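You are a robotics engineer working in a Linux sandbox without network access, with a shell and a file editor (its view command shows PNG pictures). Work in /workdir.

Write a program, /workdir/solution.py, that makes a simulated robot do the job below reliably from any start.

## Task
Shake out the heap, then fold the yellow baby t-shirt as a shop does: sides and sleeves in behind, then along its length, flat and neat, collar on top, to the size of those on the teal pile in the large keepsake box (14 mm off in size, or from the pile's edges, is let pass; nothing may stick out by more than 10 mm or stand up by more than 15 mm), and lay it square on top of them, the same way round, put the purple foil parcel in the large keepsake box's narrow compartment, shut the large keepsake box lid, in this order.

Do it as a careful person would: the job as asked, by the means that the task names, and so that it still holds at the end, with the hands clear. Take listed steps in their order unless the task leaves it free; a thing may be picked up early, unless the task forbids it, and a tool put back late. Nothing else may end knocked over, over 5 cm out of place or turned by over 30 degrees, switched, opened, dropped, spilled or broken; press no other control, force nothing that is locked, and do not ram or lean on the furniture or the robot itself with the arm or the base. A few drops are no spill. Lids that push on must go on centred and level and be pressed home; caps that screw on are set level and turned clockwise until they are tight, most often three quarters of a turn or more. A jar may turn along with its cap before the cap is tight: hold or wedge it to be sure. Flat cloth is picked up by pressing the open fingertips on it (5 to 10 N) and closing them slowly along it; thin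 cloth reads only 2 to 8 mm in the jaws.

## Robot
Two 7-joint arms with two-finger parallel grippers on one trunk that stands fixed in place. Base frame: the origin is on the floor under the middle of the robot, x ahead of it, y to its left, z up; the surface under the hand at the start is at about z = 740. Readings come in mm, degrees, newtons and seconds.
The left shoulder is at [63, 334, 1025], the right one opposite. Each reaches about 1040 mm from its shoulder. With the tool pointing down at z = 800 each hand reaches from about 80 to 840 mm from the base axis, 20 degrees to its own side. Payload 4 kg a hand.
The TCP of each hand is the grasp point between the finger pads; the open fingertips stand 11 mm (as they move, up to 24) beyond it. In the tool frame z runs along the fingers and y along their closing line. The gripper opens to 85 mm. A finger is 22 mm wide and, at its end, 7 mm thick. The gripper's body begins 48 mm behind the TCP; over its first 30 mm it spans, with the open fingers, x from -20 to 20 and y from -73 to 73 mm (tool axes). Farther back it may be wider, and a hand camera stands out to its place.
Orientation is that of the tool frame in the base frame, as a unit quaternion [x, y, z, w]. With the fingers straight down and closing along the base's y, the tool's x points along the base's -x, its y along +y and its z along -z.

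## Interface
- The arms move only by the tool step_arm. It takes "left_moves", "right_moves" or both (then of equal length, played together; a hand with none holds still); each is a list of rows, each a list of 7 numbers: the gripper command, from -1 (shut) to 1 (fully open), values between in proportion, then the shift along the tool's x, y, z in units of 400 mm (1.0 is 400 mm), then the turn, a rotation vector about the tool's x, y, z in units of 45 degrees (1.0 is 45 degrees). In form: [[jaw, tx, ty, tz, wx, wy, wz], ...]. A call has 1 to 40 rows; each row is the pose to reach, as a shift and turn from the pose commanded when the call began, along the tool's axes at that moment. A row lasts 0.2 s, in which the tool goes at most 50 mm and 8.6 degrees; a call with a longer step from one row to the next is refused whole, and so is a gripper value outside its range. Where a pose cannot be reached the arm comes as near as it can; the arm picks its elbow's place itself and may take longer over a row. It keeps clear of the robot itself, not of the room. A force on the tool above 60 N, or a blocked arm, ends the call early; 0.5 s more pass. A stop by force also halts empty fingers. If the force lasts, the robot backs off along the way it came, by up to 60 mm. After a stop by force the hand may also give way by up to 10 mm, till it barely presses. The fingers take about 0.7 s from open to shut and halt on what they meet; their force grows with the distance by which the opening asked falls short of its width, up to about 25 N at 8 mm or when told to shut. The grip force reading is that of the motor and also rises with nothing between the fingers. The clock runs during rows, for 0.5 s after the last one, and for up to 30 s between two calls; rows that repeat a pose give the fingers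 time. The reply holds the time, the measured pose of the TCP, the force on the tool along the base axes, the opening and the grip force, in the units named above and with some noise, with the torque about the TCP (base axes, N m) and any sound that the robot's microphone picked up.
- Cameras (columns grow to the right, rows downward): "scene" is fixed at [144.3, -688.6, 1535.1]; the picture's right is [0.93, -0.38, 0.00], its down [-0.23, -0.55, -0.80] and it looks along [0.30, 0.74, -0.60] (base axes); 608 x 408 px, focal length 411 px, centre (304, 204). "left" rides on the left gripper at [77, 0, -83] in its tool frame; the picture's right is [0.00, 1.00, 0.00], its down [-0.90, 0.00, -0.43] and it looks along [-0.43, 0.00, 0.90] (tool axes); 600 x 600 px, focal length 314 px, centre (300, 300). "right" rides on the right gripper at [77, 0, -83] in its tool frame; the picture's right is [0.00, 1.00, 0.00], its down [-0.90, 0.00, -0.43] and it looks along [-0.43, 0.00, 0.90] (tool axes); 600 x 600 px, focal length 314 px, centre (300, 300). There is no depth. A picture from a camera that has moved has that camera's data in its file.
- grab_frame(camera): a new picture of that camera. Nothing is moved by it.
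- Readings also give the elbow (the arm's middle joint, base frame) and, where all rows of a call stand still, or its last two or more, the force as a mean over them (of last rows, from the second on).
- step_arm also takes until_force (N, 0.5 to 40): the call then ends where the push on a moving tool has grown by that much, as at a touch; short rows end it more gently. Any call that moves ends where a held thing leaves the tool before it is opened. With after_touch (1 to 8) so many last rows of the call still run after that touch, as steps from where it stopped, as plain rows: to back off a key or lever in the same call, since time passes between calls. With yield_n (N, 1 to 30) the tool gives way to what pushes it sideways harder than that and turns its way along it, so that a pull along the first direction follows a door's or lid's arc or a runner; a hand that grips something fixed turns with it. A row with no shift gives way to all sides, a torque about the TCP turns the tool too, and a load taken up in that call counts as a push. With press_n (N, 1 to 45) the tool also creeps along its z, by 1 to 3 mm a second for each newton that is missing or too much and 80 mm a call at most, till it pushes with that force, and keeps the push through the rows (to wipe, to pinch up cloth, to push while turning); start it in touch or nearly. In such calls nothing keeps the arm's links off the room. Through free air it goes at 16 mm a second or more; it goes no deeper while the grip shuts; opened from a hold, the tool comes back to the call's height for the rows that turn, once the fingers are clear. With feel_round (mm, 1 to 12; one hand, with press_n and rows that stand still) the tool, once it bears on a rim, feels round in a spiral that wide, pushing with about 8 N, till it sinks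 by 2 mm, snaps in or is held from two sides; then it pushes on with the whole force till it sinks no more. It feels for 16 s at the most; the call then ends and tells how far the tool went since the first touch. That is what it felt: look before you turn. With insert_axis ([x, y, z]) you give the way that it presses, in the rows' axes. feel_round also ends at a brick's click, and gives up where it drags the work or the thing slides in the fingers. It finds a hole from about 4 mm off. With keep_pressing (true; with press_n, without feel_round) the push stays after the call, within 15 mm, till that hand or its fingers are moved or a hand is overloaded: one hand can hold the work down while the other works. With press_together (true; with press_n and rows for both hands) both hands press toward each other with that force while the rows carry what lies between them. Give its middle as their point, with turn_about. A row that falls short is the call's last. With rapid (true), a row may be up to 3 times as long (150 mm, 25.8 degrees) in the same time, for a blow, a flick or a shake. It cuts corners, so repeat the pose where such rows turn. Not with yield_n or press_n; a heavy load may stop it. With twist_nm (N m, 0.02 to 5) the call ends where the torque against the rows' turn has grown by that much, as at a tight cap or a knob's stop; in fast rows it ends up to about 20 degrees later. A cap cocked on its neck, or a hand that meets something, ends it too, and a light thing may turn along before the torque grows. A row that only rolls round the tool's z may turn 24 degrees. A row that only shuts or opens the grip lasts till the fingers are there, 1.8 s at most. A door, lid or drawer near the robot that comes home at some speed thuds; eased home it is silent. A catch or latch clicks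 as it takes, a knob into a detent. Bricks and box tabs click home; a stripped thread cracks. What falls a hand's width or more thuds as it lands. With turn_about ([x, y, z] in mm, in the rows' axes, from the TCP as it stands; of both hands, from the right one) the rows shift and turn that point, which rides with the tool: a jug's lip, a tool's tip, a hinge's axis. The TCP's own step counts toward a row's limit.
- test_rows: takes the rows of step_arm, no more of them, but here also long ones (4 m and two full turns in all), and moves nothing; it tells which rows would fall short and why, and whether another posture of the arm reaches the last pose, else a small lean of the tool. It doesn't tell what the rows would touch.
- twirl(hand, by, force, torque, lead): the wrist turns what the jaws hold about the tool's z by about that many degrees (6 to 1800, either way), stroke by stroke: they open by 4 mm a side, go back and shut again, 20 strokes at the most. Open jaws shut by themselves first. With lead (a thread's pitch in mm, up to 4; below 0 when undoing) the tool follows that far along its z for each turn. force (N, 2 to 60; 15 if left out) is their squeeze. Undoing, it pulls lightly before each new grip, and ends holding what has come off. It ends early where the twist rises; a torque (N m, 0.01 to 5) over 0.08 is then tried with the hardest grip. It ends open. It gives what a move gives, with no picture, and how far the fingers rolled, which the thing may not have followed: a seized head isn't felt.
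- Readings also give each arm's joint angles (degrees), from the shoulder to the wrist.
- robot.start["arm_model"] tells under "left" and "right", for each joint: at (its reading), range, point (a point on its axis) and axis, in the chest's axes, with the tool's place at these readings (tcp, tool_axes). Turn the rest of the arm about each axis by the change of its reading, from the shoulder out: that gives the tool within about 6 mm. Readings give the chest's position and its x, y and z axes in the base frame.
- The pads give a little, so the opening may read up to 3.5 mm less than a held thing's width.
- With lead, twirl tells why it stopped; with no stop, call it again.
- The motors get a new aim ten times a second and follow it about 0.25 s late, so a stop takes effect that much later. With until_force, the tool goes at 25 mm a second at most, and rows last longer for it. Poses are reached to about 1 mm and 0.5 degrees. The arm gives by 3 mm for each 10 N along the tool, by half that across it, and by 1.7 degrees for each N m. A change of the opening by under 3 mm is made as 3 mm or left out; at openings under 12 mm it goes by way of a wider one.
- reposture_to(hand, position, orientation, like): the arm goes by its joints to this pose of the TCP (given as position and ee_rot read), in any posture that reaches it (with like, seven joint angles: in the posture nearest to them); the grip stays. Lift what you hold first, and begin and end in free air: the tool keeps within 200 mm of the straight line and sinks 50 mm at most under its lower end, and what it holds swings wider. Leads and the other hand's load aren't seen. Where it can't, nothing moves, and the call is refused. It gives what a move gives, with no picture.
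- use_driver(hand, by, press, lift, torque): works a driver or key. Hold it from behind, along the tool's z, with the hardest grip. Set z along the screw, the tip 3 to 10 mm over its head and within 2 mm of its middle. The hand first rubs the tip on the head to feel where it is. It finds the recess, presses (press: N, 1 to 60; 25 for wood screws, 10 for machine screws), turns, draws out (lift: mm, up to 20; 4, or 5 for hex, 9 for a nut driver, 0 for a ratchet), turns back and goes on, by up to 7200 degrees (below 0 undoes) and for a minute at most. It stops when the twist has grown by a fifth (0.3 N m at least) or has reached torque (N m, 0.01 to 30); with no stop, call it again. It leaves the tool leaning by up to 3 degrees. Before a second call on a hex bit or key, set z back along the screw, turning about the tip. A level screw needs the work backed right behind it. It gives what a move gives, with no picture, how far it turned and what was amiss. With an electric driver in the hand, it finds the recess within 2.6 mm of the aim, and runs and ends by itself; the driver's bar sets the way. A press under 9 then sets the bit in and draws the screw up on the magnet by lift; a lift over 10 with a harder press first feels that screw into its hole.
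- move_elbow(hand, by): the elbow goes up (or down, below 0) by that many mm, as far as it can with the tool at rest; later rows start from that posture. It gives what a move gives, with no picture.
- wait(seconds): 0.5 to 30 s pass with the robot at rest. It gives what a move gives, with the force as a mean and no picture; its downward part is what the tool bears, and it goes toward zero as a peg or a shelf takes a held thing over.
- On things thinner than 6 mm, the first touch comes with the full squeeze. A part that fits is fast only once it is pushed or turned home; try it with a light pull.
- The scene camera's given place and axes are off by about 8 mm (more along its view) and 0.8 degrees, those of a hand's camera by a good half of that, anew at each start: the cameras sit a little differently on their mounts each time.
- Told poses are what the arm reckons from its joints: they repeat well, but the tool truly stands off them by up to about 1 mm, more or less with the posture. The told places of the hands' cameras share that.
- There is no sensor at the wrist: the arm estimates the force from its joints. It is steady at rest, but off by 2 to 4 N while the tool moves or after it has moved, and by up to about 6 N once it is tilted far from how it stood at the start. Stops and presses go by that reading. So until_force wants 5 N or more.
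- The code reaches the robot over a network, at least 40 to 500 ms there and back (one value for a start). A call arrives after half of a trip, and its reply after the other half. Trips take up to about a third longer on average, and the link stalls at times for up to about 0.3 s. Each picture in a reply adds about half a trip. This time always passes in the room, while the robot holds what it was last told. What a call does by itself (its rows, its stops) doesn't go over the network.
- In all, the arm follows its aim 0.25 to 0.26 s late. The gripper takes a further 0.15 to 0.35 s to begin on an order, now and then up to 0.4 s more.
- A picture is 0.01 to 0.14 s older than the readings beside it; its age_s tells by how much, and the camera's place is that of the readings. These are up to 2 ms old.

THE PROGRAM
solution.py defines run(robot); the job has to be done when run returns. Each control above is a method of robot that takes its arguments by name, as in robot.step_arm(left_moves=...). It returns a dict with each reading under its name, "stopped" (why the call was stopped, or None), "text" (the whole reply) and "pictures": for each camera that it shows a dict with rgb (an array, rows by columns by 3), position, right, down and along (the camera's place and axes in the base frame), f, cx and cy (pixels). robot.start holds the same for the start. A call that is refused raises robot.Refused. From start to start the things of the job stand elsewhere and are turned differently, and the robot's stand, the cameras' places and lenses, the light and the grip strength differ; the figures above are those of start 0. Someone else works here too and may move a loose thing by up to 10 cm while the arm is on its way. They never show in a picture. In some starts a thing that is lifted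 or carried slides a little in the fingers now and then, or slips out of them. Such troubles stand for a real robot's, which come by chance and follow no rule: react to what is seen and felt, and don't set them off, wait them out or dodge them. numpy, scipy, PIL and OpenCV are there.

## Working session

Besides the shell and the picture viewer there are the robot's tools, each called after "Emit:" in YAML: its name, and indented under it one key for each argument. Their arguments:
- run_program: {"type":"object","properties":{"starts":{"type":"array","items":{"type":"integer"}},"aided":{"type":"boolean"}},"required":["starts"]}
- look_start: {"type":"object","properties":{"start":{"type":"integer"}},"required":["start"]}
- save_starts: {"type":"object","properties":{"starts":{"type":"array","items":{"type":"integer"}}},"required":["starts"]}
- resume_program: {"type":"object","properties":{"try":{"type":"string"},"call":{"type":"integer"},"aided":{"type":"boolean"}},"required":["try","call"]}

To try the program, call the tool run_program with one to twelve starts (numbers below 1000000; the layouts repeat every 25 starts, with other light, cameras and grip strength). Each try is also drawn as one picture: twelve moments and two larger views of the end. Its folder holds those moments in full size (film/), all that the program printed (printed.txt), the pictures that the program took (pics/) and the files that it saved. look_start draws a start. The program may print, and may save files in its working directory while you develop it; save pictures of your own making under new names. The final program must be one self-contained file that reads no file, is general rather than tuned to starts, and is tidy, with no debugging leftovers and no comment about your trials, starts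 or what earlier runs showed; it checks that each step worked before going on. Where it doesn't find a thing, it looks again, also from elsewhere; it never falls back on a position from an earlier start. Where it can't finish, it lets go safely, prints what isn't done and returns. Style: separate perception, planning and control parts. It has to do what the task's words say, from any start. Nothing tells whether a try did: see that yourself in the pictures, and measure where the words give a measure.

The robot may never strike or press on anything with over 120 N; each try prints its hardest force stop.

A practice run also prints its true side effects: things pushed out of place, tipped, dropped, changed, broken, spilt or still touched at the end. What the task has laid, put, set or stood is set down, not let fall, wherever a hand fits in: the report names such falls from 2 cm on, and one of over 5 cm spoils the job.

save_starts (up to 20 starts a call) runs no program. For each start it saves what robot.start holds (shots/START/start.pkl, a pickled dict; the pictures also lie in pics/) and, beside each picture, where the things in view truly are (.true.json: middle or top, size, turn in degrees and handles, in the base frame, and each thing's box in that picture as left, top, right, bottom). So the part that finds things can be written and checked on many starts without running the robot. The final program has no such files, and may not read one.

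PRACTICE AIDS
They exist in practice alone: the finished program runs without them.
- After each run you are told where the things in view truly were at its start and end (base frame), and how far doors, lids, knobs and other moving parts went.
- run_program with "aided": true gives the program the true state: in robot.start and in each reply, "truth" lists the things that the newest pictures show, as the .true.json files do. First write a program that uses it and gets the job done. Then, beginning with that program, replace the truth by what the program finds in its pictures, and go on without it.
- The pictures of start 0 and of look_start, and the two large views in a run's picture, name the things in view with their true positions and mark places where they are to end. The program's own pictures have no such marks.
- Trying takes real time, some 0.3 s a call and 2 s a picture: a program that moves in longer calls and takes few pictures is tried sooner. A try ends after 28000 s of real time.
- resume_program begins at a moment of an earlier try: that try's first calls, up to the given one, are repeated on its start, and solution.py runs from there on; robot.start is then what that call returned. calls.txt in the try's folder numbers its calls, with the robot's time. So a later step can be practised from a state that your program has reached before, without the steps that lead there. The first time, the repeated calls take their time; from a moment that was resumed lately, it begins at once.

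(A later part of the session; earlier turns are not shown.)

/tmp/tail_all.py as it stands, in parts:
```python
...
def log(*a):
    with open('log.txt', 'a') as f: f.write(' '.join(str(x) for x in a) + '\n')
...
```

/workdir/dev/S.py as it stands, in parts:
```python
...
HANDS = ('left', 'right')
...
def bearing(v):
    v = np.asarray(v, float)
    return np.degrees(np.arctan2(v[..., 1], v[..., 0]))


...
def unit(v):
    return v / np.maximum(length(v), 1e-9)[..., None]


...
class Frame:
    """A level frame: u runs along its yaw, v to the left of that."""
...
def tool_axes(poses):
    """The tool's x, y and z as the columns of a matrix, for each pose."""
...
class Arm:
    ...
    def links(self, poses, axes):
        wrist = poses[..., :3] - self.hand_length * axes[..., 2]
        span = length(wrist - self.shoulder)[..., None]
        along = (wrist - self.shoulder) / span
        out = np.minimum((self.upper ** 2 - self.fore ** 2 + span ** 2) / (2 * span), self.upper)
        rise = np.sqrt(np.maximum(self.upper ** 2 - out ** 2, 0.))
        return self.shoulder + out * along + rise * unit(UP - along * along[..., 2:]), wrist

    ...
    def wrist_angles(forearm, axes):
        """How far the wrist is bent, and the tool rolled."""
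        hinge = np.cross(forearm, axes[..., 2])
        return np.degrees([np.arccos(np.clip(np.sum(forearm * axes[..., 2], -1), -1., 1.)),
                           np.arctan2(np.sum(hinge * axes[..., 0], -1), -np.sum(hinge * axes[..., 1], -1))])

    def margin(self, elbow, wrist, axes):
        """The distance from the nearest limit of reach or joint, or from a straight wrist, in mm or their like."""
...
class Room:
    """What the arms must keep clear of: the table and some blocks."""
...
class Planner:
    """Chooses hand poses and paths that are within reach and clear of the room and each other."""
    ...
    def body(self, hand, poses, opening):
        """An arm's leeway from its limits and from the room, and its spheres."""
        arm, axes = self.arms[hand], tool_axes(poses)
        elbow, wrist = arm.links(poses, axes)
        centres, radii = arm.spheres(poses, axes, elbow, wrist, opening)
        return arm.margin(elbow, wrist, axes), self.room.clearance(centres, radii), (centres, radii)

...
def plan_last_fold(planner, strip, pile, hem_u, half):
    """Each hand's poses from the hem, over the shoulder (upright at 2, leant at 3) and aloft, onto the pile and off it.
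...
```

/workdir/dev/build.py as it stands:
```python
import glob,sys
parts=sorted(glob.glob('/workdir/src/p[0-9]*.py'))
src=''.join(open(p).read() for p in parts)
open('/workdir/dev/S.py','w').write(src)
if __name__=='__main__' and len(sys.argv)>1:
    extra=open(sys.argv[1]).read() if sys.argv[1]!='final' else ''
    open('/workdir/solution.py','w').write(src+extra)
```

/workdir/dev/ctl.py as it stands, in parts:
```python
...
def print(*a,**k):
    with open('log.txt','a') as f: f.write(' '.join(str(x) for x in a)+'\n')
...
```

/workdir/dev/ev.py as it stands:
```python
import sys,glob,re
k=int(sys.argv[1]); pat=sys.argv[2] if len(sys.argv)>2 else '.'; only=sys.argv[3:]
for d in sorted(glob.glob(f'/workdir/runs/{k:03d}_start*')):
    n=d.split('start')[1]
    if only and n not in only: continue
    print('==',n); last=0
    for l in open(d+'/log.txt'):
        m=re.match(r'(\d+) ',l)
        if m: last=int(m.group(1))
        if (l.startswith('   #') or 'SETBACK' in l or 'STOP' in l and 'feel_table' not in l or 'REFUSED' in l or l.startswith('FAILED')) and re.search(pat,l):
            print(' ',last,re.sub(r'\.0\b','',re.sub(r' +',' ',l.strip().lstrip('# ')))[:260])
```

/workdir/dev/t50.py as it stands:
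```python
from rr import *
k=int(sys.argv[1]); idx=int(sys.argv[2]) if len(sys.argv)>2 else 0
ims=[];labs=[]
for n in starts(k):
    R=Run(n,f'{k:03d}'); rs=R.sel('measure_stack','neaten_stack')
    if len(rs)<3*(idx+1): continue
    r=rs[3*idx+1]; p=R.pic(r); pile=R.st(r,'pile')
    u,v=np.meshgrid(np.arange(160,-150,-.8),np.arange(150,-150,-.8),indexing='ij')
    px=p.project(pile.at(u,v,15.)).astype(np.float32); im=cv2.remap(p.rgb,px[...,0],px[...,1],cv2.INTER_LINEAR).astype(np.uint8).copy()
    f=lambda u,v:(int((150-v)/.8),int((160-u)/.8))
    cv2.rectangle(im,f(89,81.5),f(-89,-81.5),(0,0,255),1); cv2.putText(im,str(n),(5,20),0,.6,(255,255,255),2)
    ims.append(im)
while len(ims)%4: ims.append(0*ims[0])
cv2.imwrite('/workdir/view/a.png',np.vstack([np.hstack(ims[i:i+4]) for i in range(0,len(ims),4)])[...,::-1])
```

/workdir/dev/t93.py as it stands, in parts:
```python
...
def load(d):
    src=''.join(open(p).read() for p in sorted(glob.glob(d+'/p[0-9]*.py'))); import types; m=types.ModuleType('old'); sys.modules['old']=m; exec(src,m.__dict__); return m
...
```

Emit:
run_program:
  starts: [4523,4507,4505,4500,4516,4512,4519,4508,4514,4501,4502,4510]
  aided: true

```text
start 4523: the program ran to its end; ended at 445 s after 183 calls; force stops 0; side effects: none; picture: runs/037_start4523/film.png
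truly, at the start (base frame, mm): yellow baby t-shirt middle [465.0, -517.0, 772.0], its own corners (two of the hem, then the upper outer ends) [[441.0, -455.0, 742.0], [448.0, -497.0, 742.0], [400.0, -584.0, 745.0], [563.0, -499.0, 741.0]], the middle of its top edge [494.0, -604.0, 749.0], 25% lying open; purple foil parcel middle [586.0, 419.0, 758.0], turned -58.0 degrees; large keepsake box's narrow compartment top [636.0, -291.0, 782.0], turned -69.0 degrees; large keepsake box lid middle [744.0, -140.0, 942.0], turned to 102.0 degrees (shut 0.0, open 102.0)
truly, at the end (base frame, mm): yellow baby t-shirt middle [578.0, -176.0, 795.0], its own corners (two of the hem, then the upper outer ends) [[646.0, -136.0, 802.0], [672.0, -180.0, 795.0], [537.0, -149.0, 797.0], [579.0, -209.0, 792.0]], the middle of its top edge [656.0, -138.0, 805.0], 29% lying open; purple foil parcel middle [633.0, -291.0, 800.0], turned 21.0 degrees; large keepsake box lid middle [597.0, -198.0, 834.0], turned to -0.0 degrees (shut 0.0, open 102.0); folded teal t-shirt middle [584.0, -169.0, 774.0], turned -68.0 degrees; large keepsake box middle [598.0, -198.0, 782.0], turned -69.0 degrees
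truly, parts that move: large keepsake box lid turns from 0 (shut) to 102 (open) degrees: 102 at the start, -0 to 102 on the way, -0 at the end
The shirt lies on the pile: 175 by 165 mm, 28 mm high, +8 and -6 mm off its middle.
stack []

start 4507: the program ran to its end; ended at 427 s after 184 calls; force stops 0; side effects: none; picture: runs/037_start4507/film.png
truly, at the start (base frame, mm): yellow baby t-shirt middle [523.0, -474.0, 772.0], its own corners (two of the hem, then the upper outer ends) [[505.0, -410.0, 742.0], [507.0, -453.0, 742.0], [452.0, -536.0, 745.0], [622.0, -466.0, 741.0]], the middle of its top edge [543.0, -564.0, 749.0], 25% lying open; purple foil parcel middle [579.0, 473.0, 758.0], turned -36.0 degrees; large keepsake box's narrow compartment top [602.0, -278.0, 782.0], turned -78.0 degrees; large keepsake box lid middle [734.0, -146.0, 942.0], turned to 102.0 degrees (shut 0.0, open 102.0)
truly, at the end (base frame, mm): yellow baby t-shirt middle [567.0, -155.0, 795.0], its own corners (two of the hem, then the upper outer ends) [[639.0, -131.0, 793.0], [656.0, -166.0, 794.0], [548.0, -119.0, 805.0], [567.0, -205.0, 794.0]], the middle of its top edge [640.0, -116.0, 796.0], 27% lying open; purple foil parcel middle [603.0, -278.0, 800.0], turned 12.0 degrees; large keepsake box lid middle [581.0, -182.0, 834.0], turned to -0.0 degrees (shut 0.0, open 102.0); folded teal t-shirt middle [572.0, -151.0, 774.0], turned -77.0 degrees; large keepsake box middle [581.0, -182.0, 782.0], turned -78.0 degrees; folded teal t-shirt middle [577.0, -145.0, 754.0], turned -78.0 degrees
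truly, parts that move: large keepsake box lid turns from 0 (shut) to 102 (open) degrees: 102 at the start, -0 to 102 on the way, -0 at the end
The shirt lies on the pile: 167 by 156 mm, 30 mm high, +8 and -6 mm off its middle.
stack []

start 4505: the program ran to its end; ended at 525 s after 192 calls; force stops 0; side effects: none; picture: runs/037_start4505/film.png
truly, at the start (base frame, mm): yellow baby t-shirt middle [561.0, -514.0, 772.0], its own corners (two of the hem, then the upper outer ends) [[551.0, -449.0, 742.0], [548.0, -491.0, 742.0], [484.0, -567.0, 745.0], [661.0, -517.0, 741.0]], the middle of its top edge [571.0, -605.0, 749.0], 25% lying open; purple foil parcel middle [465.0, 485.0, 758.0], turned 50.0 degrees; large keepsake box's narrow compartment top [577.0, -266.0, 782.0], turned -63.0 degrees; large keepsake box lid middle [669.0, -104.0, 942.0], turned to 102.0 degrees (shut 0.0, open 102.0)
truly, at the end (base frame, mm): purple foil parcel middle [576.0, -265.0, 800.0], turned 27.0 degrees; large keepsake box lid middle [529.0, -178.0, 834.0], turned to -0.0 degrees (shut 0.0, open 102.0); large keepsake box middle [530.0, -177.0, 782.0], turned -63.0 degrees
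truly, parts that move: large keepsake box lid turns from 0 (shut) to 102 (open) degrees: 102 at the start, -0 to 102 on the way, -0 at the end
The shirt lies on the pile: 170 by 162 mm, 30 mm high, +6 and +5 mm off its middle.
stack []

start 4500: the program ran to its end; ended at 421 s after 176 calls; force stops 0; side effects: none; picture: runs/037_start4500/film.png
truly, at the start (base frame, mm): yellow baby t-shirt middle [531.0, -338.0, 772.0], its own corners (two of the hem, then the upper outer ends) [[483.0, -292.0, 742.0], [507.0, -327.0, 742.0], [501.0, -426.0, 745.0], [613.0, -281.0, 741.0]], the middle of its top edge [594.0, -405.0, 749.0], 25% lying open; purple foil parcel middle [548.0, 708.0, 758.0], turned 36.0 degrees; large keepsake box's narrow compartment top [505.0, -117.0, 782.0], turned -94.0 degrees; large keepsake box lid middle [668.0, -27.0, 942.0], turned to 102.0 degrees (shut 0.0, open 102.0); large keepsake box middle [512.0, -16.0, 782.0], turned -94.0 degrees
truly, at the end (base frame, mm): yellow baby t-shirt middle [506.0, 16.0, 795.0], its own corners (two of the hem, then the upper outer ends) [[585.0, 21.0, 793.0], [580.0, -4.0, 793.0], [497.0, 54.0, 799.0], [495.0, -14.0, 793.0]], the middle of its top edge [594.0, 15.0, 794.0], 28% lying open; purple foil parcel middle [508.0, -115.0, 800.0], turned -3.0 degrees; large keepsake box lid middle [511.0, -17.0, 834.0], turned to -0.0 degrees (shut 0.0, open 102.0); folded teal t-shirt middle [511.0, 15.0, 774.0], turned -94.0 degrees; large keepsake box middle [511.0, -17.0, 782.0], turned -94.0 degrees; folded teal t-shirt middle [515.0, 12.0, 754.0], turned -94.0 degrees
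truly, parts that move: large keepsake box lid turns from 0 (shut) to 102 (open) degrees: 102 at the start, -0 to 102 on the way, -0 at the end
The shirt lies on the pile: 174 by 165 mm, 28 mm high, +11 and -2 mm off its middle.
stack []

start 4516: the program ran to its end; ended at 444 s after 167 calls; force stops 0; side effects: none; picture: runs/037_start4516/film.png
truly, at the start (base frame, mm): yellow baby t-shirt middle [347.0, -197.0, 772.0], its own corners (two of the hem, then the upper outer ends) [[297.0, -154.0, 742.0], [322.0, -188.0, 742.0], [322.0, -287.0, 745.0], [425.0, -136.0, 741.0]], the middle of its top edge [413.0, -261.0, 749.0], 25% lying open; purple foil parcel middle [375.0, 814.0, 758.0], turned -73.0 degrees; large keepsake box's narrow compartment top [435.0, 44.0, 782.0], turned -88.0 degrees; large keepsake box lid middle [588.0, 151.0, 942.0], turned to 102.0 degrees (shut 0.0, open 102.0); folded teal t-shirt middle [428.0, 178.0, 774.0], turned -88.0 degrees; large keepsake box middle [432.0, 146.0, 782.0], turned -88.0 degrees; folded teal t-shirt middle [434.0, 179.0, 754.0], turned -89.0 degrees
truly, at the end (base frame, mm): yellow baby t-shirt middle [408.0, 180.0, 796.0], its own corners (two of the hem, then the upper outer ends) [[489.0, 198.0, 793.0], [476.0, 159.0, 792.0], [380.0, 201.0, 793.0], [405.0, 136.0, 793.0]], the middle of its top edge [500.0, 180.0, 789.0], 27% lying open; purple foil parcel middle [432.0, 46.0, 800.0], turned 2.0 degrees; large keepsake box lid middle [431.0, 145.0, 834.0], turned to -0.0 degrees (shut 0.0, open 102.0); folded teal t-shirt middle [428.0, 177.0, 774.0], turned -88.0 degrees; large keepsake box middle [432.0, 146.0, 782.0], turned -88.0 degrees; folded teal t-shirt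 middle [434.0, 178.0, 754.0], turned -89.0 degrees
truly, parts that move: large keepsake box lid turns from 0 (shut) to 102 (open) degrees: 102 at the start, -0 to 102 on the way, -0 at the end
The shirt lies on the pile: 174 by 168 mm, 30 mm high, -2 and +2 mm off its middle.
stack []

start 4512: the program ran to its end; ended at 455 s after 199 calls; force stops 0; side effects: none; picture: runs/037_start4512/film.png
truly, at the start (base frame, mm): yellow baby t-shirt middle [621.0, -508.0, 772.0], its own corners (two of the hem, then the upper outer ends) [[594.0, -447.0, 742.0], [603.0, -489.0, 742.0], [561.0, -579.0, 745.0], [718.0, -484.0, 741.0]], the middle of its top edge [655.0, -593.0, 749.0], 25% lying open; purple foil parcel middle [630.0, 536.0, 758.0], turned 161.0 degrees; large keepsake box's narrow compartment top [667.0, -259.0, 782.0], turned -81.0 degrees; large keepsake box lid middle [804.0, -133.0, 942.0], turned to 102.0 degrees (shut 0.0, open 102.0)
truly, at the end (base frame, mm): purple foil parcel middle [666.0, -256.0, 800.0], turned -171.0 degrees; large keepsake box lid middle [648.0, -158.0, 834.0], turned to -0.0 degrees (shut 0.0, open 102.0); large keepsake box middle [649.0, -158.0, 782.0], turned -81.0 degrees
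truly, parts that move: large keepsake box lid turns from 0 (shut) to 102 (open) degrees: 102 at the start, -0 to 102 on the way, -0 at the end
The shirt lies on the pile: 169 by 160 mm, 28 mm high, -2 and +6 mm off its middle.
stack []

start 4519: the program ran to its end; ended at 432 s after 176 calls; force stops 0; side effects: none; picture: runs/037_start4519/film.png
truly, at the start (base frame, mm): yellow baby t-shirt middle [487.0, -445.0, 772.0], its own corners (two of the hem, then the upper outer ends) [[433.0, -406.0, 742.0], [461.0, -438.0, 742.0], [469.0, -537.0, 745.0], [560.0, -377.0, 741.0]], the middle of its top edge [558.0, -503.0, 749.0], 25% lying open; purple foil parcel middle [494.0, 595.0, 758.0], turned -172.0 degrees; large keepsake box's narrow compartment top [555.0, -176.0, 782.0], turned -74.0 degrees; large keepsake box lid middle [677.0, -35.0, 942.0], turned to 102.0 degrees (shut 0.0, open 102.0)
truly, at the end (base frame, mm): yellow baby t-shirt middle [500.0, -59.0, 795.0], its own corners (two of the hem, then the upper outer ends) [[569.0, -7.0, 793.0], [545.0, -75.0, 796.0], [486.0, -24.0, 798.0], [501.0, -96.0, 794.0]], the middle of its top edge [584.0, -20.0, 791.0], 29% lying open; purple foil parcel middle [554.0, -175.0, 800.0], turned -164.0 degrees; large keepsake box lid middle [526.0, -81.0, 834.0], turned to -0.0 degrees (shut 0.0, open 102.0); folded teal t-shirt middle [515.0, -51.0, 774.0], turned -74.0 degrees; large keepsake box middle [526.0, -80.0, 782.0], turned -74.0 degrees; folded teal t-shirt middle [519.0, -44.0, 754.0], turned -74.0 degrees
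truly, parts that move: large keepsake box lid turns from 0 (shut) to 102 (open) degrees: 102 at the start, -0 to 102 on the way, -0 at the end
The shirt lies on the pile: 179 by 171 mm, 28 mm high, -0 and -2 mm off its middle.
stack []

start 4508: the program ran to its end; ended at 456 s after 177 calls; force stops 0; side effects: none; picture: runs/037_start4508/film.png
truly, at the start (base frame, mm): yellow baby t-shirt middle [477.0, -741.0, 772.0], its own corners (two of the hem, then the upper outer ends) [[439.0, -686.0, 742.0], [455.0, -725.0, 742.0], [430.0, -822.0, 745.0], [568.0, -700.0, 741.0]], the middle of its top edge [525.0, -818.0, 749.0], 24% lying open; purple foil parcel middle [462.0, 224.0, 758.0], turned 38.0 degrees; large keepsake box's narrow compartment top [543.0, -525.0, 782.0], turned -76.0 degrees; large keepsake box lid middle [670.0, -388.0, 942.0], turned to 102.0 degrees (shut 0.0, open 102.0); folded teal t-shirt middle [507.0, -397.0, 774.0], turned -75.0 degrees; large keepsake box middle [518.0, -427.0, 782.0], turned -76.0 degrees
truly, at the end (base frame, mm): purple foil parcel middle [541.0, -525.0, 800.0], turned 14.0 degrees; large keepsake box lid middle [518.0, -429.0, 834.0], turned to -0.0 degrees (shut 0.0, open 102.0); large keepsake box middle [519.0, -429.0, 782.0], turned -76.0 degrees
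truly, parts that move: large keepsake box lid turns from 0 (shut) to 102 (open) degrees: 102 at the start, -0 to 102 on the way, -0 at the end
The shirt lies on the pile: 173 by 161 mm, 28 mm high, +12 and -0 mm off its middle.
stack []

start 4514: the program ran to its end; ended at 421 s after 163 calls; force stops 0; side effects: none; picture: runs/037_start4514/film.png
truly, at the start (base frame, mm): yellow baby t-shirt middle [399.0, -679.0, 772.0], its own corners (two of the hem, then the upper outer ends) [[378.0, -616.0, 742.0], [382.0, -658.0, 742.0], [332.0, -744.0, 745.0], [498.0, -666.0, 741.0]], the middle of its top edge [424.0, -767.0, 749.0], 24% lying open; purple foil parcel middle [423.0, 278.0, 758.0], turned 43.0 degrees; large keepsake box's narrow compartment top [416.0, -444.0, 782.0], turned -74.0 degrees; large keepsake box lid middle [538.0, -304.0, 942.0], turned to 102.0 degrees (shut 0.0, open 102.0); large keepsake box middle [388.0, -347.0, 782.0], turned -74.0 degrees; folded teal t-shirt middle [376.0, -317.0, 774.0], turned -74.0 degrees; folded teal t-shirt middle [381.0, -311.0, 754.0], turned -74.0 degrees
truly, at the end (base frame, mm): yellow baby t-shirt middle [466.0, 34.0, 761.0], its own corners (two of the hem, then the upper outer ends) [[550.0, 65.0, 762.0], [425.0, -45.0, 748.0], [485.0, 4.0, 760.0], [473.0, -7.0, 762.0]], the middle of its top edge [524.0, 76.0, 742.0], 26% lying open; purple foil parcel middle [413.0, -441.0, 800.0], turned 16.0 degrees; large keepsake box lid middle [387.0, -348.0, 834.0], turned to -0.0 degrees (shut 0.0, open 102.0); large keepsake box middle [387.0, -347.0, 782.0], turned -74.0 degrees
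truly, parts that move: large keepsake box lid turns from 0 (shut) to 102 (open) degrees: 102 at the start, -0 to 102 on the way, -0 at the end
Folding anew, as a move ended early: out of reach.
FAILED stack_shirt Setback('the shirt could not be folded')

start 4501: the program ran to its end; ended at 517 s after 187 calls; force stops 0; side effects: none; picture: runs/037_start4501/film.png
truly, at the start (base frame, mm): yellow baby t-shirt middle [590.0, -592.0, 772.0], its own corners (two of the hem, then the upper outer ends) [[558.0, -533.0, 742.0], [570.0, -574.0, 742.0], [535.0, -667.0, 745.0], [685.0, -561.0, 741.0]], the middle of its top edge [630.0, -674.0, 749.0], 25% lying open; purple foil parcel middle [515.0, 462.0, 758.0], turned -50.0 degrees; large keepsake box's narrow compartment top [547.0, -316.0, 782.0], turned -107.0 degrees; large keepsake box lid middle [726.0, -265.0, 942.0], turned to 102.0 degrees (shut 0.0, open 102.0)
truly, at the end (base frame, mm): purple foil parcel middle [544.0, -317.0, 800.0], turned -17.0 degrees; large keepsake box lid middle [573.0, -223.0, 834.0], turned to -0.0 degrees (shut 0.0, open 102.0); large keepsake box middle [573.0, -223.0, 782.0], turned -106.0 degrees
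truly, parts that move: large keepsake box lid turns from 0 (shut) to 102 (open) degrees: 102 at the start, -0 to 102 on the way, -0 at the end
The shirt lies on the pile: 176 by 161 mm, 28 mm high, +4 and -4 mm off its middle.
stack []

start 4502: the program ran to its end; ended at 453 s after 192 calls; force stops 0; side effects: none; picture: runs/037_start4502/film.png
truly, at the start (base frame, mm): yellow baby t-shirt middle [479.0, -527.0, 772.0], its own corners (two of the hem, then the upper outer ends) [[447.0, -468.0, 742.0], [459.0, -509.0, 742.0], [424.0, -602.0, 745.0], [574.0, -496.0, 741.0]], the middle of its top edge [519.0, -608.0, 749.0], 24% lying open; purple foil parcel middle [560.0, 490.0, 758.0], turned -177.0 degrees; large keepsake box's narrow compartment top [616.0, -281.0, 782.0], turned -85.0 degrees; large keepsake box lid middle [762.0, -165.0, 942.0], turned to 102.0 degrees (shut 0.0, open 102.0)
truly, at the end (base frame, mm): purple foil parcel middle [612.0, -281.0, 800.0], turned -174.0 degrees; large keepsake box lid middle [605.0, -182.0, 834.0], turned to -0.0 degrees (shut 0.0, open 102.0); large keepsake box middle [606.0, -182.0, 782.0], turned -84.0 degrees
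truly, parts that move: large keepsake box lid turns from 0 (shut) to 102 (open) degrees: 102 at the start, -0 to 102 on the way, -0 at the end
The shirt lies on the pile: 166 by 168 mm, 30 mm high, -3 and +2 mm off its middle.
stack []

start 4510: the program ran to its end; ended at 397 s after 163 calls; force stops 0; side effects: none; picture: runs/037_start4510/film.png
truly, at the start (base frame, mm): yellow baby t-shirt middle [488.0, -467.0, 772.0], its own corners (two of the hem, then the upper outer ends) [[454.0, -410.0, 742.0], [468.0, -450.0, 742.0], [436.0, -544.0, 745.0], [582.0, -433.0, 741.0]], the middle of its top edge [531.0, -548.0, 749.0], 25% lying open; purple foil parcel middle [482.0, 579.0, 758.0], turned 152.0 degrees; large keepsake box's narrow compartment top [538.0, -173.0, 782.0], turned -99.0 degrees; large keepsake box lid middle [709.0, -98.0, 942.0], turned to 102.0 degrees (shut 0.0, open 102.0)
truly, at the end (base frame, mm): yellow baby t-shirt middle [546.0, -40.0, 796.0], its own corners (two of the hem, then the upper outer ends) [[627.0, -40.0, 795.0], [619.0, -64.0, 794.0], [536.0, -3.0, 798.0], [530.0, -83.0, 793.0]], the middle of its top edge [639.0, -54.0, 799.0], 28% lying open; purple foil parcel middle [537.0, -174.0, 800.0], turned 171.0 degrees; large keepsake box lid middle [551.0, -76.0, 834.0], turned to -0.0 degrees (shut 0.0, open 102.0); folded teal t-shirt middle [554.0, -44.0, 774.0], turned -98.0 degrees; large keepsake box middle [552.0, -76.0, 782.0], turned -98.0 degrees; folded teal t-shirt middle [558.0, -51.0, 754.0], turned -99.0 degrees
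truly, parts that move: large keepsake box lid turns from 0 (shut) to 102 (open) degrees: 102 at the start, -0 to 102 on the way, -0 at the end
The shirt lies on the pile: 177 by 161 mm, 28 mm high, +6 and -0 mm off its middle.
stack []
```

```bash
cd /workdir/dev; python3 t50.py 37; grep -n -B16 -A6 SETBACK /workdir/runs/037_start4514/log.txt | cut -c1-330
```

```text
149-114 [312|1469] take_cloth<take_hem<fold_onto_pile step 13 l[585.3 110.3 745.1  93.6   0.3  -2.2] F[2.  1.3 1.2] w3.2 el56 q[ 32  52  19  81 -22  50 -99] g39.7 r[596.5   7.  744.4 -82.5   0.1   1.1] F[0.9 1.1 3. ] w6.5 el47 q[  25   60  -14   62   13   59 -122] g6.2 
150-115 [316|1508] carry_cloth<fold_onto_pile<stack_shirt step 14 l[318.3  77.9 753.   92.8   0.6  -3.4] F[2.5 2.  3.9] w3.2 el36 q[  52   33   14  126  -27   21 -109] g40.2 r[330.4 -25.7 753.3 -82.5  -0.2   2. ] F[1.1 1.2 2.2] w6.8 el52 q[  37   38  -14  115   15   28 -144] g7.8 
151-116 [325|1631] gather_shoulders<_gs<fold_onto_pile step 32 l[312.6  76.9 749.2  92.5  15.7  -2.7] F[-0.3 -0.5  3.7] w4.8 el56 q[  70   34   20  137  -32    0 -116] g39.7 r[324.8 -25.5 749.8 -82.7  14.6   4.1] F[-2.7  2.3  5.4] w7.1 el38 q[  68   35   15  128   15    6 -154] g35.7 
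152-117 [326|1660] carry_cloth<gather_shoulders<_gs step 5 l[377.4  85.9 834.6  92.4   5.5  -3.2] F[0.9 1.1 0.6] w4.8 el46 q[  55   24   22  118  -15   34 -115] g39.3 r[389.6 -18.4 834.7 -82.8   4.6   2.6] F[-1.   0.7  0. ] w7.1 el16 q[  42   29   -3  107    4   39 -131] g35.0 
153-118 [326|1665] gather_shoulders<_gs<fold_onto_pile PIC left
154-119 [326|1670] gather_shoulders<_gs<fold_onto_pile PIC right
155-   # nearest_cloth (118.0, 52.0)
156-   # nearest_cloth (114.0, -52.0)
157-   # T lift corners [[110, 402, 10], [93, 260, -12], [156, 239, -27], [195, 388, -32]] own [[101, 365, 71], [94, 287, 70], [125, 373, -21], [129, 384, -12]] neck [94, 329, 52] top 84 teal [[0, -3], [6, 2]]
158-120 [332|1734] carry_cloth<fold_onto_pile<stack_shirt step 22 l[ 207.5 -308.7  988.3   98.6   -3.2  -30. ] F[ 2.2 -1.6  0.5] w4.4 el22 q[  78   30   11   82  -27   44 -152] g39.9 r[ 236.1 -408.8  988.6  -73.8   -4.4   -0.1] F[-0.7  1.7  0.4] w6.8 el60 q[ 15 -13  29 123   8  73 -63] g35.0 
159-121 [332|1741] fold_onto_pile<stack_shirt PIC left
160-   # pile_moved False
161-122 [332|1748] fold_onto_pile<stack_shirt PIC right
162-   # pile_moved False
163-123 [337|1811] carry_cloth<lay_squarely<fold_onto_pile step 17 l[ 385.8 -257.   824.4  109.6   31.4  -20.4] F[ 1.8 -2.2  0.9] w4.4 el119 q[  94   49   37   96  -14   12 -172] g39.7 r[ 420.  -355.7  818.6  -73.8   16.7    7.3] F[-1.1  2.1  2. ] w6.8 el8 q[ -9  20   7 136 -54  17  -7] g34.3  !! left hand out of reach, approach
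164-   # fold_onto_pile raised a move ended early: out of reach
165:SETBACK Setback('a move ended early: out of reach') ['stack_shirt', 'new', 'fold_onto_pile', 'lay_squarely', 'carry_cloth', 'carry', 'follow', 'play']
166-124 [338|1829] put_down_cloth<_put<stack_shirt wait 0 l[ 385.8 -257.1  824.4  109.6   31.4  -20.4] F[ 1.7 -2.1  0.8] w4.4 el119 q[  94   49   37   96  -14   12 -172] g39.4 r[ 420.3 -355.3  818.2  -73.8   16.7    7.3] F[-1.2  1.6  2.4] w6.8 el8 q[ -9  20   7 136 -54  17  -7] g34.2 
167-125 [341|1855] put_down_cloth<_put<stack_shirt step 1 r[ 419.4 -355.5  818.   -73.7   16.7    7.3] F[-0.2  1.1  0.4] w40.0 el7 q[ -9  20   7 136 -55  17  -7] g0.0 
168-126 [342|1866] put_down_cloth<_put<stack_shirt move 0 l[ 385.7 -256.9  824.4  109.6   31.4  -20.4] F[ 1.6 -1.5  0.9] w4.4 el119 q[  94   49   37   96  -14   12 -172] g39.7  !! left hand out of reach, approached as far as the arm can: row 1
169-127 [344|1898] put_down_cloth<_put<stack_shirt step 8 r[ 399.1 -511.8 1159.3  -19.7    8.1   -0. ] F[-0.5  1.6  0.7] w40.0 el15 q[ 3  4 40 78 -8 92 16] g0.0 
170-128 [345|1911] put_down_cloth<_put<stack_shirt move 0 l[ 385.7 -256.9  824.3  109.5   31.4  -20.5] F[ 1.1 -1.6  1.5] w4.4 el119 q[  94   49   37   96  -14   12 -172] g39.9  !! left hand out of reach, approached as far as the arm can: row 1
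171-129 [346|1925] put_down_cloth<_put<stack_shirt move 0 l[ 385.7 -256.9  824.3  109.5   31.4  -20.5] F[ 1.1 -1.7  1.5] w4.4 el119 q[  94   49   37   96  -14   12 -172] g39.8  !! left hand out of reach, approached as far as the arm can: row 1
```

View /workdir/view/a.png

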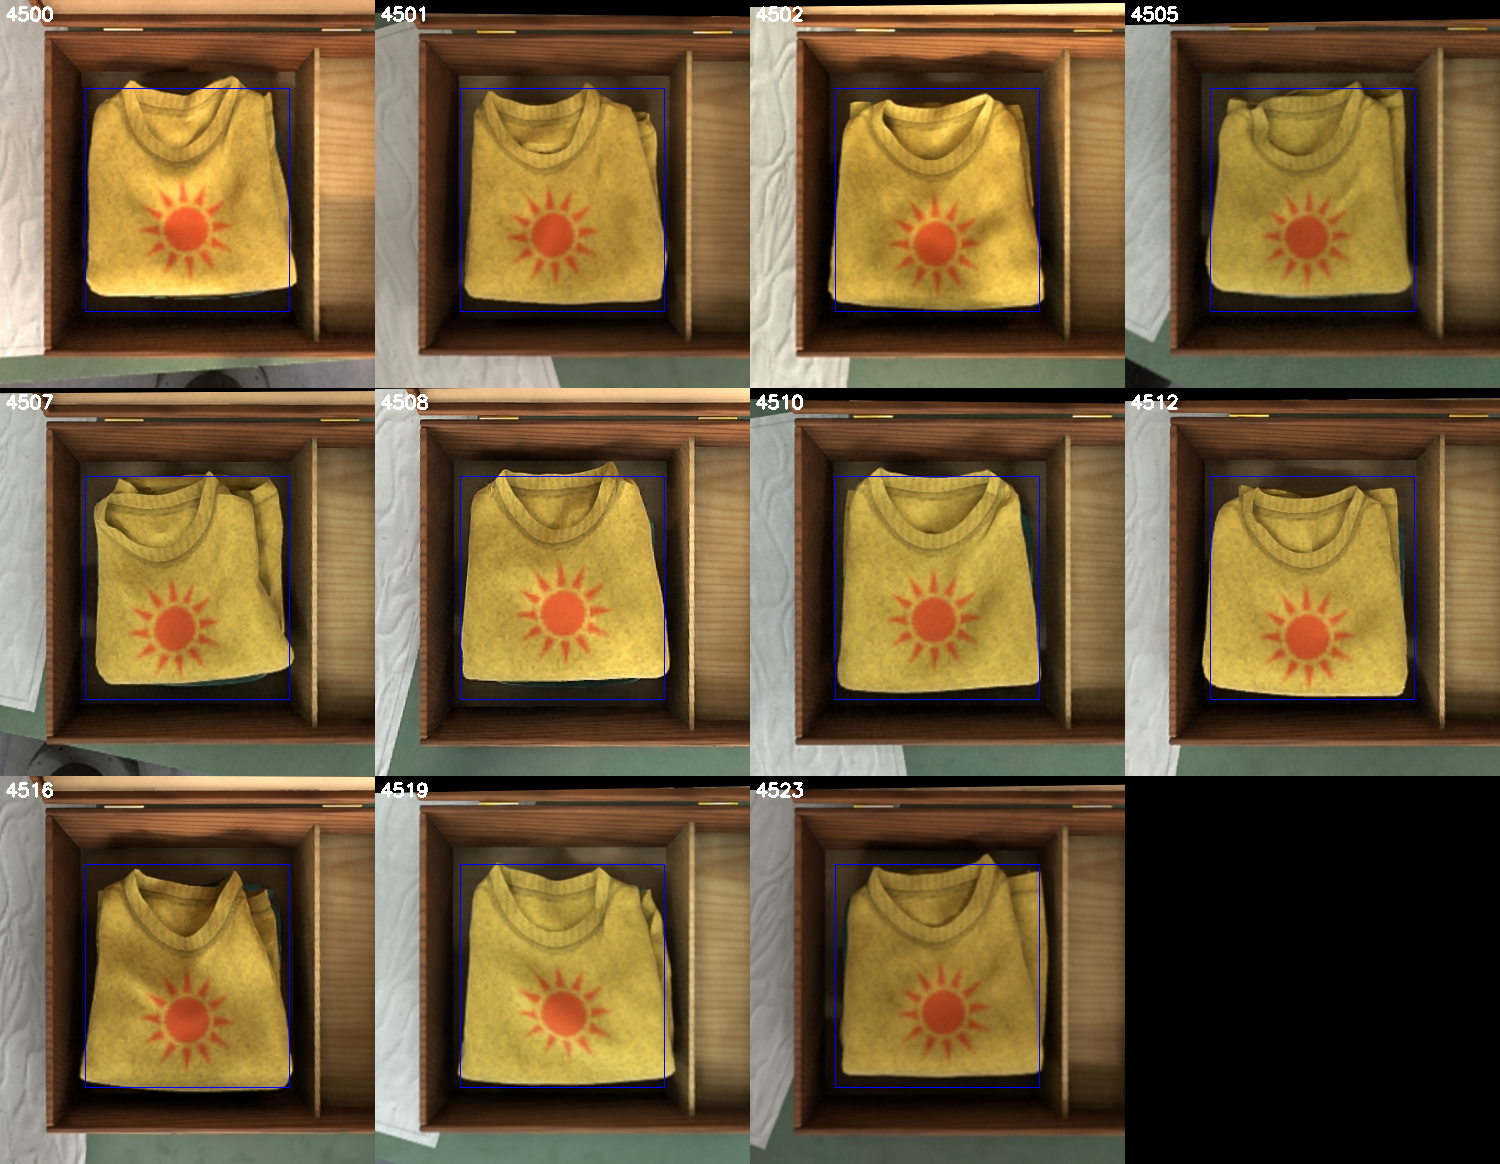

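```bash
cd /workdir/dev; python3 ev.py 37 'held_shirt|T stack|FAILED|SETBACK|let_go|__init__ .*bounds|raised' | cut -c1-250; cat > t95.py <<'EOF'
from rr import *
import pickle,glob,re,time
import S
ST={}
for f in glob.glob('/workdir/shots/*/start.pkl'): ST.setdefault(int(f.split('/')[-2])%25,f)
np.set_printoptions(precision=0)
for d in sorted(glob.glob('/workdir/runs/03[4567]_start*')):
    n=int(d.split('start')[1])
    if n%25 not in eval(sys.argv[1]): continue
    L=[l for l in open(d+'/log.txt') if 'plan_last_fold (' in l]
    if not L: continue
    x=eval(L[0].split('plan_last_fold')[1]); rec=pickle.load(open(d+'/rec.pkl','rb'))
    r=[r for r in rec if 'measure_box' in r['where'] and 'stack_shirt' in r['where']][0]; 
    start=pickle.load(open(ST[n%25],'rb'))
    F=lambda k:Frame(*r['state'][k])
    P=Planner(start,Room(740.,F('box'),F('parcel'),hollow=True))
    try: runs=plan_last_fold(P,Frame(np.array(x[4]),x[5]),F('pile'),x[0],x[2])
    except Setback as e: print(n,e); continue
    for h in HANDS:
        a=P.arms[h]; ax=tool_axes(runs[h]); e,w=a.links(runs[h],ax); b,t=a.wrist_angles(unit(w-e),ax)
        rel=runs[h][:,3]-bearing(w-a.shoulder)
        if len(sys.argv)>2: print(n,h,'ran',x[6][h][0][0],'\n bend',b,'\n twist',t,'\n rel',rel,'\n margin',a.margin(e,w,ax))
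        else: print(n,h,'ran',x[6][h][0][0],'now',runs[h][0,3].round(),'bend',b.min().round(),'twist',abs(t).max().round(),'rel',abs(rel).max().round(),'margin',a.margin(e,w,ax).min().round(),'clear',P.body(h,runs[h],34.)[1].min().round())
EOF
python3 t95.py '(14,)' v
```

```text
== 4500
  127 held_shirt_frame (([2.4, 1.9], 2.3), 'held', [39, 0, 17])
  143 __init__ ('bounds', [[-77, -87], [98, 80]], 'top', 33, 'level', 21, {'size': 4, 'overhang': 9, 'shortfall': 12, 'sticking out': 10, 'standing up': 13, 'shape': 0.8})
  143 T stack corners [[-66, -85, 19], [86, -68, 9], [79, 67, 10], [-69, 75, 21]] own [[74, 9, 9], [71, -16, 10], [-16, 36, 14], [-13, -31, 10]] neck [83, 0, 9] top 34 teal [[1, -1]]
  151 __init__ ('bounds', [[-76, -84], [98, 81]], 'top', 28.5, 'level', 21, {'size': 4, 'overhang': 9, 'shortfall': 13, 'sticking out': 5, 'standing up': 8.5, 'shape': 0.7})
  151 T stack corners [[-76, 68, 12], [-67, -84, 17], [86, -67, 9], [70, 77, 6]] own [[74, 9, 9], [71, -16, 9], [-16, 36, 15], [-13, -31, 9]] neck [84, 4, 10] top 32 teal [[1, -1]]
== 4501
  116 held_shirt_frame (([3.5, -0.9], -0.6), 'held', [39, 0, 17])
  131 __init__ ('bounds', [[-81, -83], [92, 78]], 'top', 34.5, 'level', 21, {'size': 5, 'overhang': 3, 'shortfall': 8, 'sticking out': 7, 'standing up': 14.5, 'shape': 0.7})
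  131 T stack corners [[-78, -77, 13], [73, -68, 8], [87, 60, 21], [-77, 77, 10]] own [[73, 16, 9], [69, -19, 11], [-31, 26, 12], [-15, -50, 10]] neck [78, 18, 12] top 34 teal [[1, 3], [8, -6]]
  139 __init__ ('bounds', [[-84, -84], [92, 77]], 'top', 28.5, 'level', 21, {'size': 2, 'overhang': 3, 'shortfall': 5, 'sticking out': 5, 'standing up': 8.5, 'shape': 0.7})
  139 T stack corners [[-78, -77, 10], [73, -68, 8], [87, 60, 21], [-79, 76, 9]] own [[73, 16, 10], [69, -19, 10], [-30, 27, 12], [-15, -50, 9]] neck [78, 18, 12] top 28 teal [[1, 3], [8, -6]]
== 4502
  125 held_shirt_frame (([1.8, -5], 2.3), 'held', [39, 0, 17])
  129 held_shirt_frame (([-1.2, -0.9], 0.4), 'held', [37.6, 3, 17])
  145 __init__ ('bounds', [[-85, -84], [83, 86]], 'top', 33, 'level', 21, {'size': 10, 'overhang': 4.5, 'shortfall': 6, 'sticking out': 6.8, 'standing up': 13, 'shape': 0.6})
  145 T stack corners [[-77, 80, 19], [-78, -82, 19], [77, -65, 5], [78, 69, 13]] own [[76, 21, 11], [66, -8, 9], [-35, 33, 13], [-27, -30, 9]] neck [74, -1, 11] top 33 teal [[2, -2], [8, 2]]
  154 __init__ ('bounds', [[-86, -82], [80, 86]], 'top', 30, 'level', 21, {'size': 12, 'overhang': 4.5, 'shortfall': 9, 'sticking out': 6, 'standing up': 10, 'shape': 0.5})
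  154 T stack corners [[-77, 80, 19], [-79, -81, 14], [77, -65, 14], [78, 69, 13]] own [[76, 21, 11], [66, -8, 9], [-35, 33, 13], [-27, -30, 9]] neck [74, -1, 10] top 32 teal [[2, -2], [8, 2]]
== 4505
  123 held_shirt_frame (([7.7, -1.8], 2.2), 'held', [39, 0, 17])
  127 held_shirt_frame (([0, -5.1], 1.7), 'held', [32.5, 0.5, 17])
  131 held_shirt_frame (([-0.7, -0.7], -0.2), 'held', [32.5, 4, 17])
  146 __init__ ('bounds', [[-75, -78], [92, 85]], 'top', 33, 'level', 22.5, {'size': 11, 'overhang': 3.5, 'shortfall': 14, 'sticking out': 6, 'standing up': 13, 'shape': 0.6})
  146 T stack corners [[-70, 75, 21], [-69, -76, 11], [88, -70, 16], [80, 66, 16]] own [[73, 12, 11], [82, -27, 10], [-16, 41, 14], [-22, -32, 9]] neck [83, 1, 13] top 35 teal [[1, 0], [6, 3]]
  154 __init__ ('bounds', [[-79, -76], [91, 86]], 'top', 30, 'level', 21, {'size': 8, 'overhang': 4.5, 'shortfall': 10, 'sticking out': 6, 'standing up': 10, 'shape': 0.6})
  154 T stack corners [[-72, 74, 18], [-70, -75, 10], [88, -69, 15], [79, 67, 16]] own [[74, 13, 11], [82, -26, 10], [-16, 42, 14], [-23, -32, 9]] neck [83, 1, 13] top 35 teal [[1, 0], [6, 3]]
== 4507
  118 held_shirt_frame (([7.4, -0.2], 6.5), 'held', [39, -0, 17])
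  122 held_shirt_frame (([-0.1, -1.4], 2.9), 'held', [32.6, -2.9, 17])
  136 __init__ ('bounds', [[-75, -82], [93, 73]], 'top', 36, 'level', 24, {'size': 10, 'overhang': 4, 'shortfall': 14, 'sticking out': 8, 'standing up': 16, 'shape': 0.6})
  136 T stack corners [[-76, 66, 12], [-56, -83, 18], [92, -63, 9], [92, 56, 5]] own [[72, 8, 10], [81, -29, 10], [-15, 40, 23], [-15, -49, 13]] neck [76, 24, 12] top 36 teal [[1, 1], [8, 6]]
  145 __init__ ('bounds', [[-76, -84], [91, 72]], 'top', 30, 'level', 19.5, {'size': 11, 'overhang': 2.5, 'shortfall': 13, 'sticking out': 9, 'standing up': 10.5, 'shape': 0.6})
  145 T stack corners [[-76, 65, 13], [-59, -86, 14], [92, -63, 9], [92, 56, 5]] own [[71, 7, 9], [81, -30, 10], [-15, 38, 21], [-15, -50, 10]] neck [75, 22, 12] top 31 teal [[1, 1], [8, 6]]
== 4508
  126 held_shirt_frame (([4, -0.9], -0.6), 'held', [39, 0, 17])
  140 __init__ ('bounds', [[-73, -83], [100, 80]], 'top', 33, 'level', 25.5, {'size': 5, 'overhang': 11, 'shortfall': 16, 'sticking out': 6, 'standing up': 13, 'shape': 0.7})
  140 T stack corners [[-71, 79, 12], [-65, -81, 17], [102, -38, 18], [85, 64, 12]] own [[78, 6, 13], [59, -3, 9], [10, 23, 20], [1, -28, 18]] neck [91, 5, 20] top 32 teal [[3, -1], [8, 5]]
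  148 __init__ ('bounds', [[-75, -81], [98, 80]], 'top', 28.5, 'level', 24, {'size': 5, 'overhang': 9, 'shortfall': 14, 'sticking out': 4, 'standing up': 8.5, 'shape': 0.6})
  148 T stack corners [[-69, 76, 10], [-66, -79, 17], [100, -40, 17], [85, 65, 12]] own [[78, 6, 12], [58, -1, 8], [10, 22, 19], [1, -29, 14]] neck [91, 4, 15] top 30 teal [[3, -1], [8, 5]]
== 4510
  122 held_shirt_frame (([1.2, -0.2], 0.5), 'held', [39, -0, 17])
  137 __init__ ('bounds', [[-82, -81], [95, 80]], 'top', 28.5, 'level', 21, {'size': 2, 'overhang': 6, 'shortfall': 7, 'sticking out': 5, 'standing up': 8.5, 'shape': 0.6})
  137 T stack corners [[-75, -79, 17], [82, -61, 3], [77, 73, 12], [-77, 79, 8]] own [[71, 13, 11], [67, -12, 10], [-25, 36, 14], [-18, -44, 9]] neck [86, 1, 15] top 36 teal [[-1, -1], [4, -7]]
== 4512
  113 held_shirt_frame (([0.8, -2.9], -3.9), 'held', [39, 0, 17])
  117 held_shirt_frame (([-0.5, -0.7], -1.1), 'held', [38.2, 4.7, 17])
  131 __init__ ('bounds', [[-84, -74], [82, 87]], 'top', 33, 'level', 21, {'size': 12, 'overhang': 5.5, 'shortfall': 7.5, 'sticking out': 3, 'standing up': 13, 'shape': 0.5})
  131 T stack corners [[-71, 83, 22], [-83, -70, 14], [80, -66, 10], [81, 60, 5]] own [[70, 8, 19], [70, -9, 12], [-32, 45, 16], [-23, -29, 10]] neck [70, 5, 23] top 33 teal [[2, -1], [8, 4]]
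  141 __init__ ('bounds', [[-87, -74], [82, 86]], 'top', 28.5, 'level', 21, {'size': 9, 'overhang': 4.5, 'shortfall': 7.5, 'sticking out': 3, 'standing up': 8.5, 'shape': 0.5})
  141 T stack corners [[-72, 82, 19], [-84, -69, 13], [80, -66, 9], [81, 60, 5]] own [[70, 9, 19], [70, -9, 12], [-32, 46, 16], [-24, -29, 10]] neck [69, 6, 22] top 29 teal [[2, -1], [8, 4]]
  149 move_parcel raised a move ended early: stopped in row 8 (left hand): the held thing left the tool; the commanded pose is now the measured one
  149 let_go Setback('a move ended early: stopped in row 8 (left hand): the held thing left the tool; the commanded pose is now the m ['_lg', 'stow_parcel']
  161 move_parcel raised the parcel was missed
  161 let_go Setback('the parcel was missed') ['_lg', 'stow_parcel']
  171 move_parcel raised a move ended early: stopped in row 2 (left hand): the held thing left the tool; the commanded pose is now the measured one
  171 let_go Setback('a move ended early: stopped in row 2 (left hand): the held thing left the tool; the commanded pose is now the m ['_lg', 'stow_parcel']
== 4514
  123 fold_onto_pile raised a move ended early: out of reach
  123 SETBACK Setback('a move ended early: out of reach') ['stack_shirt', 'new', 'fold_onto_pile', 'lay_squarely', 'carry_cloth', 'carry', 'follow', 'play']
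  132 let_go Setback('a move ended early: out of reach') ['_lg', 'put_down_cloth', '_put']
  134 stack_shirt raised the shirt could not be folded
  134 FAILED stack_shirt Traceback (most recent call last):
== 4516
  124 held_shirt_frame (([-4.5, 1.9], -5.9), 'held', [39, 0, 17])
  128 held_shirt_frame (([-0.3, -1.8], -0.2), 'held', [42.8, 2.1, 17])
  141 __init__ ('bounds', [[-89, -82], [85, 86]], 'top', 30, 'level', 24, {'size': 5, 'overhang': 4.5, 'shortfall': 4, 'sticking out': 10, 'standing up': 10, 'shape': 0.9})
  141 T stack corners [[-81, 86, 17], [-87, -77, 14], [71, -62, 7], [68, 73, 12]] own [[63, 20, 9], [48, -19, 8], [-46, 26, 9], [-23, -40, 9]] neck [74, 0, 5] top 31 teal [[1, 1]]
== 4519
  122 held_shirt_frame (([0.7, 0.2], 1.4), 'held', [39, -0, 17])
  137 __init__ ('bounds', [[-86, -89], [89, 83]], 'top', 36, 'level', 22.5, {'size': 9, 'overhang': 7.5, 'shortfall': 3, 'sticking out': 6, 'standing up': 16, 'shape': 0.7})
  137 T stack corners [[-79, 83, 10], [-75, -88, 17], [72, -72, 6], [71, 68, 10]] own [[68, 25, 9], [23, -33, 11], [-17, 31, 15], [-23, -39, 13]] neck [79, 9, 7] top 37 teal [[3, -1], [9, 4]]
  145 __init__ ('bounds', [[-90, -87], [89, 84]], 'top', 28.5, 'level', 21, {'size': 8, 'overhang': 5.5, 'shortfall': -0, 'sticking out': 9, 'standing up': 8.5, 'shape': 0.7})
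  145 T stack corners [[-80, 83, 11], [-78, -89, 11], [72, -73, 2], [89, 50, 23]] own [[68, 26, 9], [25, -33, 12], [-18, 32, 14], [-23, -40, 10]] neck [78, 10, 6] top 30 teal [[3, -1], [9, 4]]
  149 move_parcel raised the parcel has been moved
  149 let_go Setback('the parcel has been moved') ['_lg', 'stow_parcel']
== 4523
  120 held_shirt_frame (([4.9, 1.2], 5.9), 'held', [39, 0, 17])
  124 held_shirt_frame (([0.5, -3.3], 2.2), 'held', [34.6, -4.1, 17])
  138 __init__ ('bounds', [[-78, -88], [96, 78]], 'top', 33, 'level', 19.5, {'size': 4, 'overhang': 7, 'shortfall': 11, 'sticking out': 4, 'standing up': 13.5, 'shape': 0.6})
  138 T stack corners [[-75, 71, 20], [-73, -84, 5], [83, -83, 13], [84, 53, 3]] own [[71, 6, 19], [78, -43, 11], [-35, 35, 13], [-18, -36, 8]] neck [79, 1, 22] top 32 teal [[0, 0], [6, 4]]
  146 __init__ ('bounds', [[-79, -88], [96, 77]], 'top', 28.5, 'level', 19.5, {'size': 3, 'overhang': 7, 'shortfall': 10, 'sticking out': 2, 'standing up': 9, 'shape': 0.5})
  146 T stack corners [[-75, 70, 20], [-73, -84, 6], [83, -83, 13], [84, 53, 2]] own [[71, 7, 18], [78, -43, 11], [-35, 35, 13], [-18, -36, 8]] neck [80, 2, 21] top 28 teal [[0, 0], [6, 4]]
4214 left ran -79.1 
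 bend [44. 48. 14.  8. 42. 64. 57. 47. 42. 38. 30. 22. 22. 25. 25. 17. 37.] 
 twist [ 122.  127.  133. -154.  138.  138.  151.  162.  153.  138.  148. -179. -138. -118. -113.  159.  158.] 
 rel [123. 129. 147. 155. 137. 137. 152. 165. 169. 166. 169. 175. 181. 183. 183. 170. 169.] 
 margin [49. 52. 25. 15. 48. 65. 43. 19. 37. 39. 35. 21. 26. 22. 20. 27. 28.]
4214 right ran -75.9 
 bend [54. 55. 20. 13. 47. 68. 63. 65. 73. 64. 55. 42. 25. 15. 12. 43. 67.] 
 twist [-106. -110. -113.   94. -116. -116. -105.  -81.  -53.  -60.  -59.  -54.  -40.  -13.   -4.  -67.  -63.] 
 rel [-108. -112. -121. -133. -116. -116. -105.  -82.  -53.  -57.  -58.  -58.  -59.  -59.  -60.  -67.  -63.] 
 margin [57. 58. 30. 11. 51. 68. 65. 66. 72. 65. 58. 47. 33. 22. 19. 48. 68.]
4414 left ran -71.6 
 bend [44. 49. 19. 14. 46. 68. 60. 51. 47. 43. 33. 26. 29. 33. 33. 18. 39.] 
 twist [ 123.  130.  146. -179.  144.  142.  154.  164.  157.  144.  156. -167. -130. -115. -111. -174.  166.] 
 rel [125. 132. 150. 157. 141. 141. 154. 165. 167. 164. 169. 177. 184. 187. 187. 175. 171.] 
 margin [49. 53. 29. 14. 51. 60. 37. 15. 31. 45. 32. 10. 22. 21. 21. 28. 11.]
4414 right ran -77.1 
 bend [52. 54. 20. 14. 47. 68. 63. 65. 73. 64. 55. 43. 27. 18. 16. 43. 68.] 
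 twist [-105. -109. -114.   96. -116. -115. -103.  -77.  -49.  -55.  -54.  -46.  -30.   -2.    6.  -60.  -59.] 
 rel [-107. -110. -120. -131. -115. -115. -103.  -79.  -49.  -54.  -55.  -54.  -54.  -55.  -56.  -64.  -60.] 
 margin [56. 57. 30. 11. 52. 68. 64. 66. 73. 65. 58. 48. 33. 22. 20. 48. 68.]
4514 left ran 93.9 
 bend [47. 51. 17. 12. 45. 67. 59. 48. 42. 38. 30. 23. 23. 26. 25. 16. 37.] 
 twist [ 115.  120.  130. -118.  130.  129.  145.  161.  159.  144.  154. -173. -134. -115. -110.  163.  162.] 
 rel [116. 121. 136. 149. 128. 128. 146. 163. 170. 167. 170. 176. 181. 183. 183. 171. 170.] 
 margin [51. 54. 28. 13. 50. 68. 54. 19. 26. 40. 35. 21. 25. 21. 19. 27. 21.]
4514 right ran -82.5 
 bend [57. 58. 25. 12. 50. 71. 64. 64. 72. 63. 54. 41. 25. 15. 13. 43. 67.] 
 twist [-114. -118. -128.  157. -127. -125. -113.  -88.  -54.  -61.  -59.  -53.  -38.  -11.   -2.  -65.  -63.] 
 rel [-114. -119. -131. -140. -125. -125. -112.  -88.  -53.  -57.  -58.  -58.  -58.  -58.  -59.  -67.  -63.] 
 margin [60. 60. 34. 18. 54. 70. 65. 65. 72. 64. 57. 47. 33. 22. 19. 48. 67.]
```

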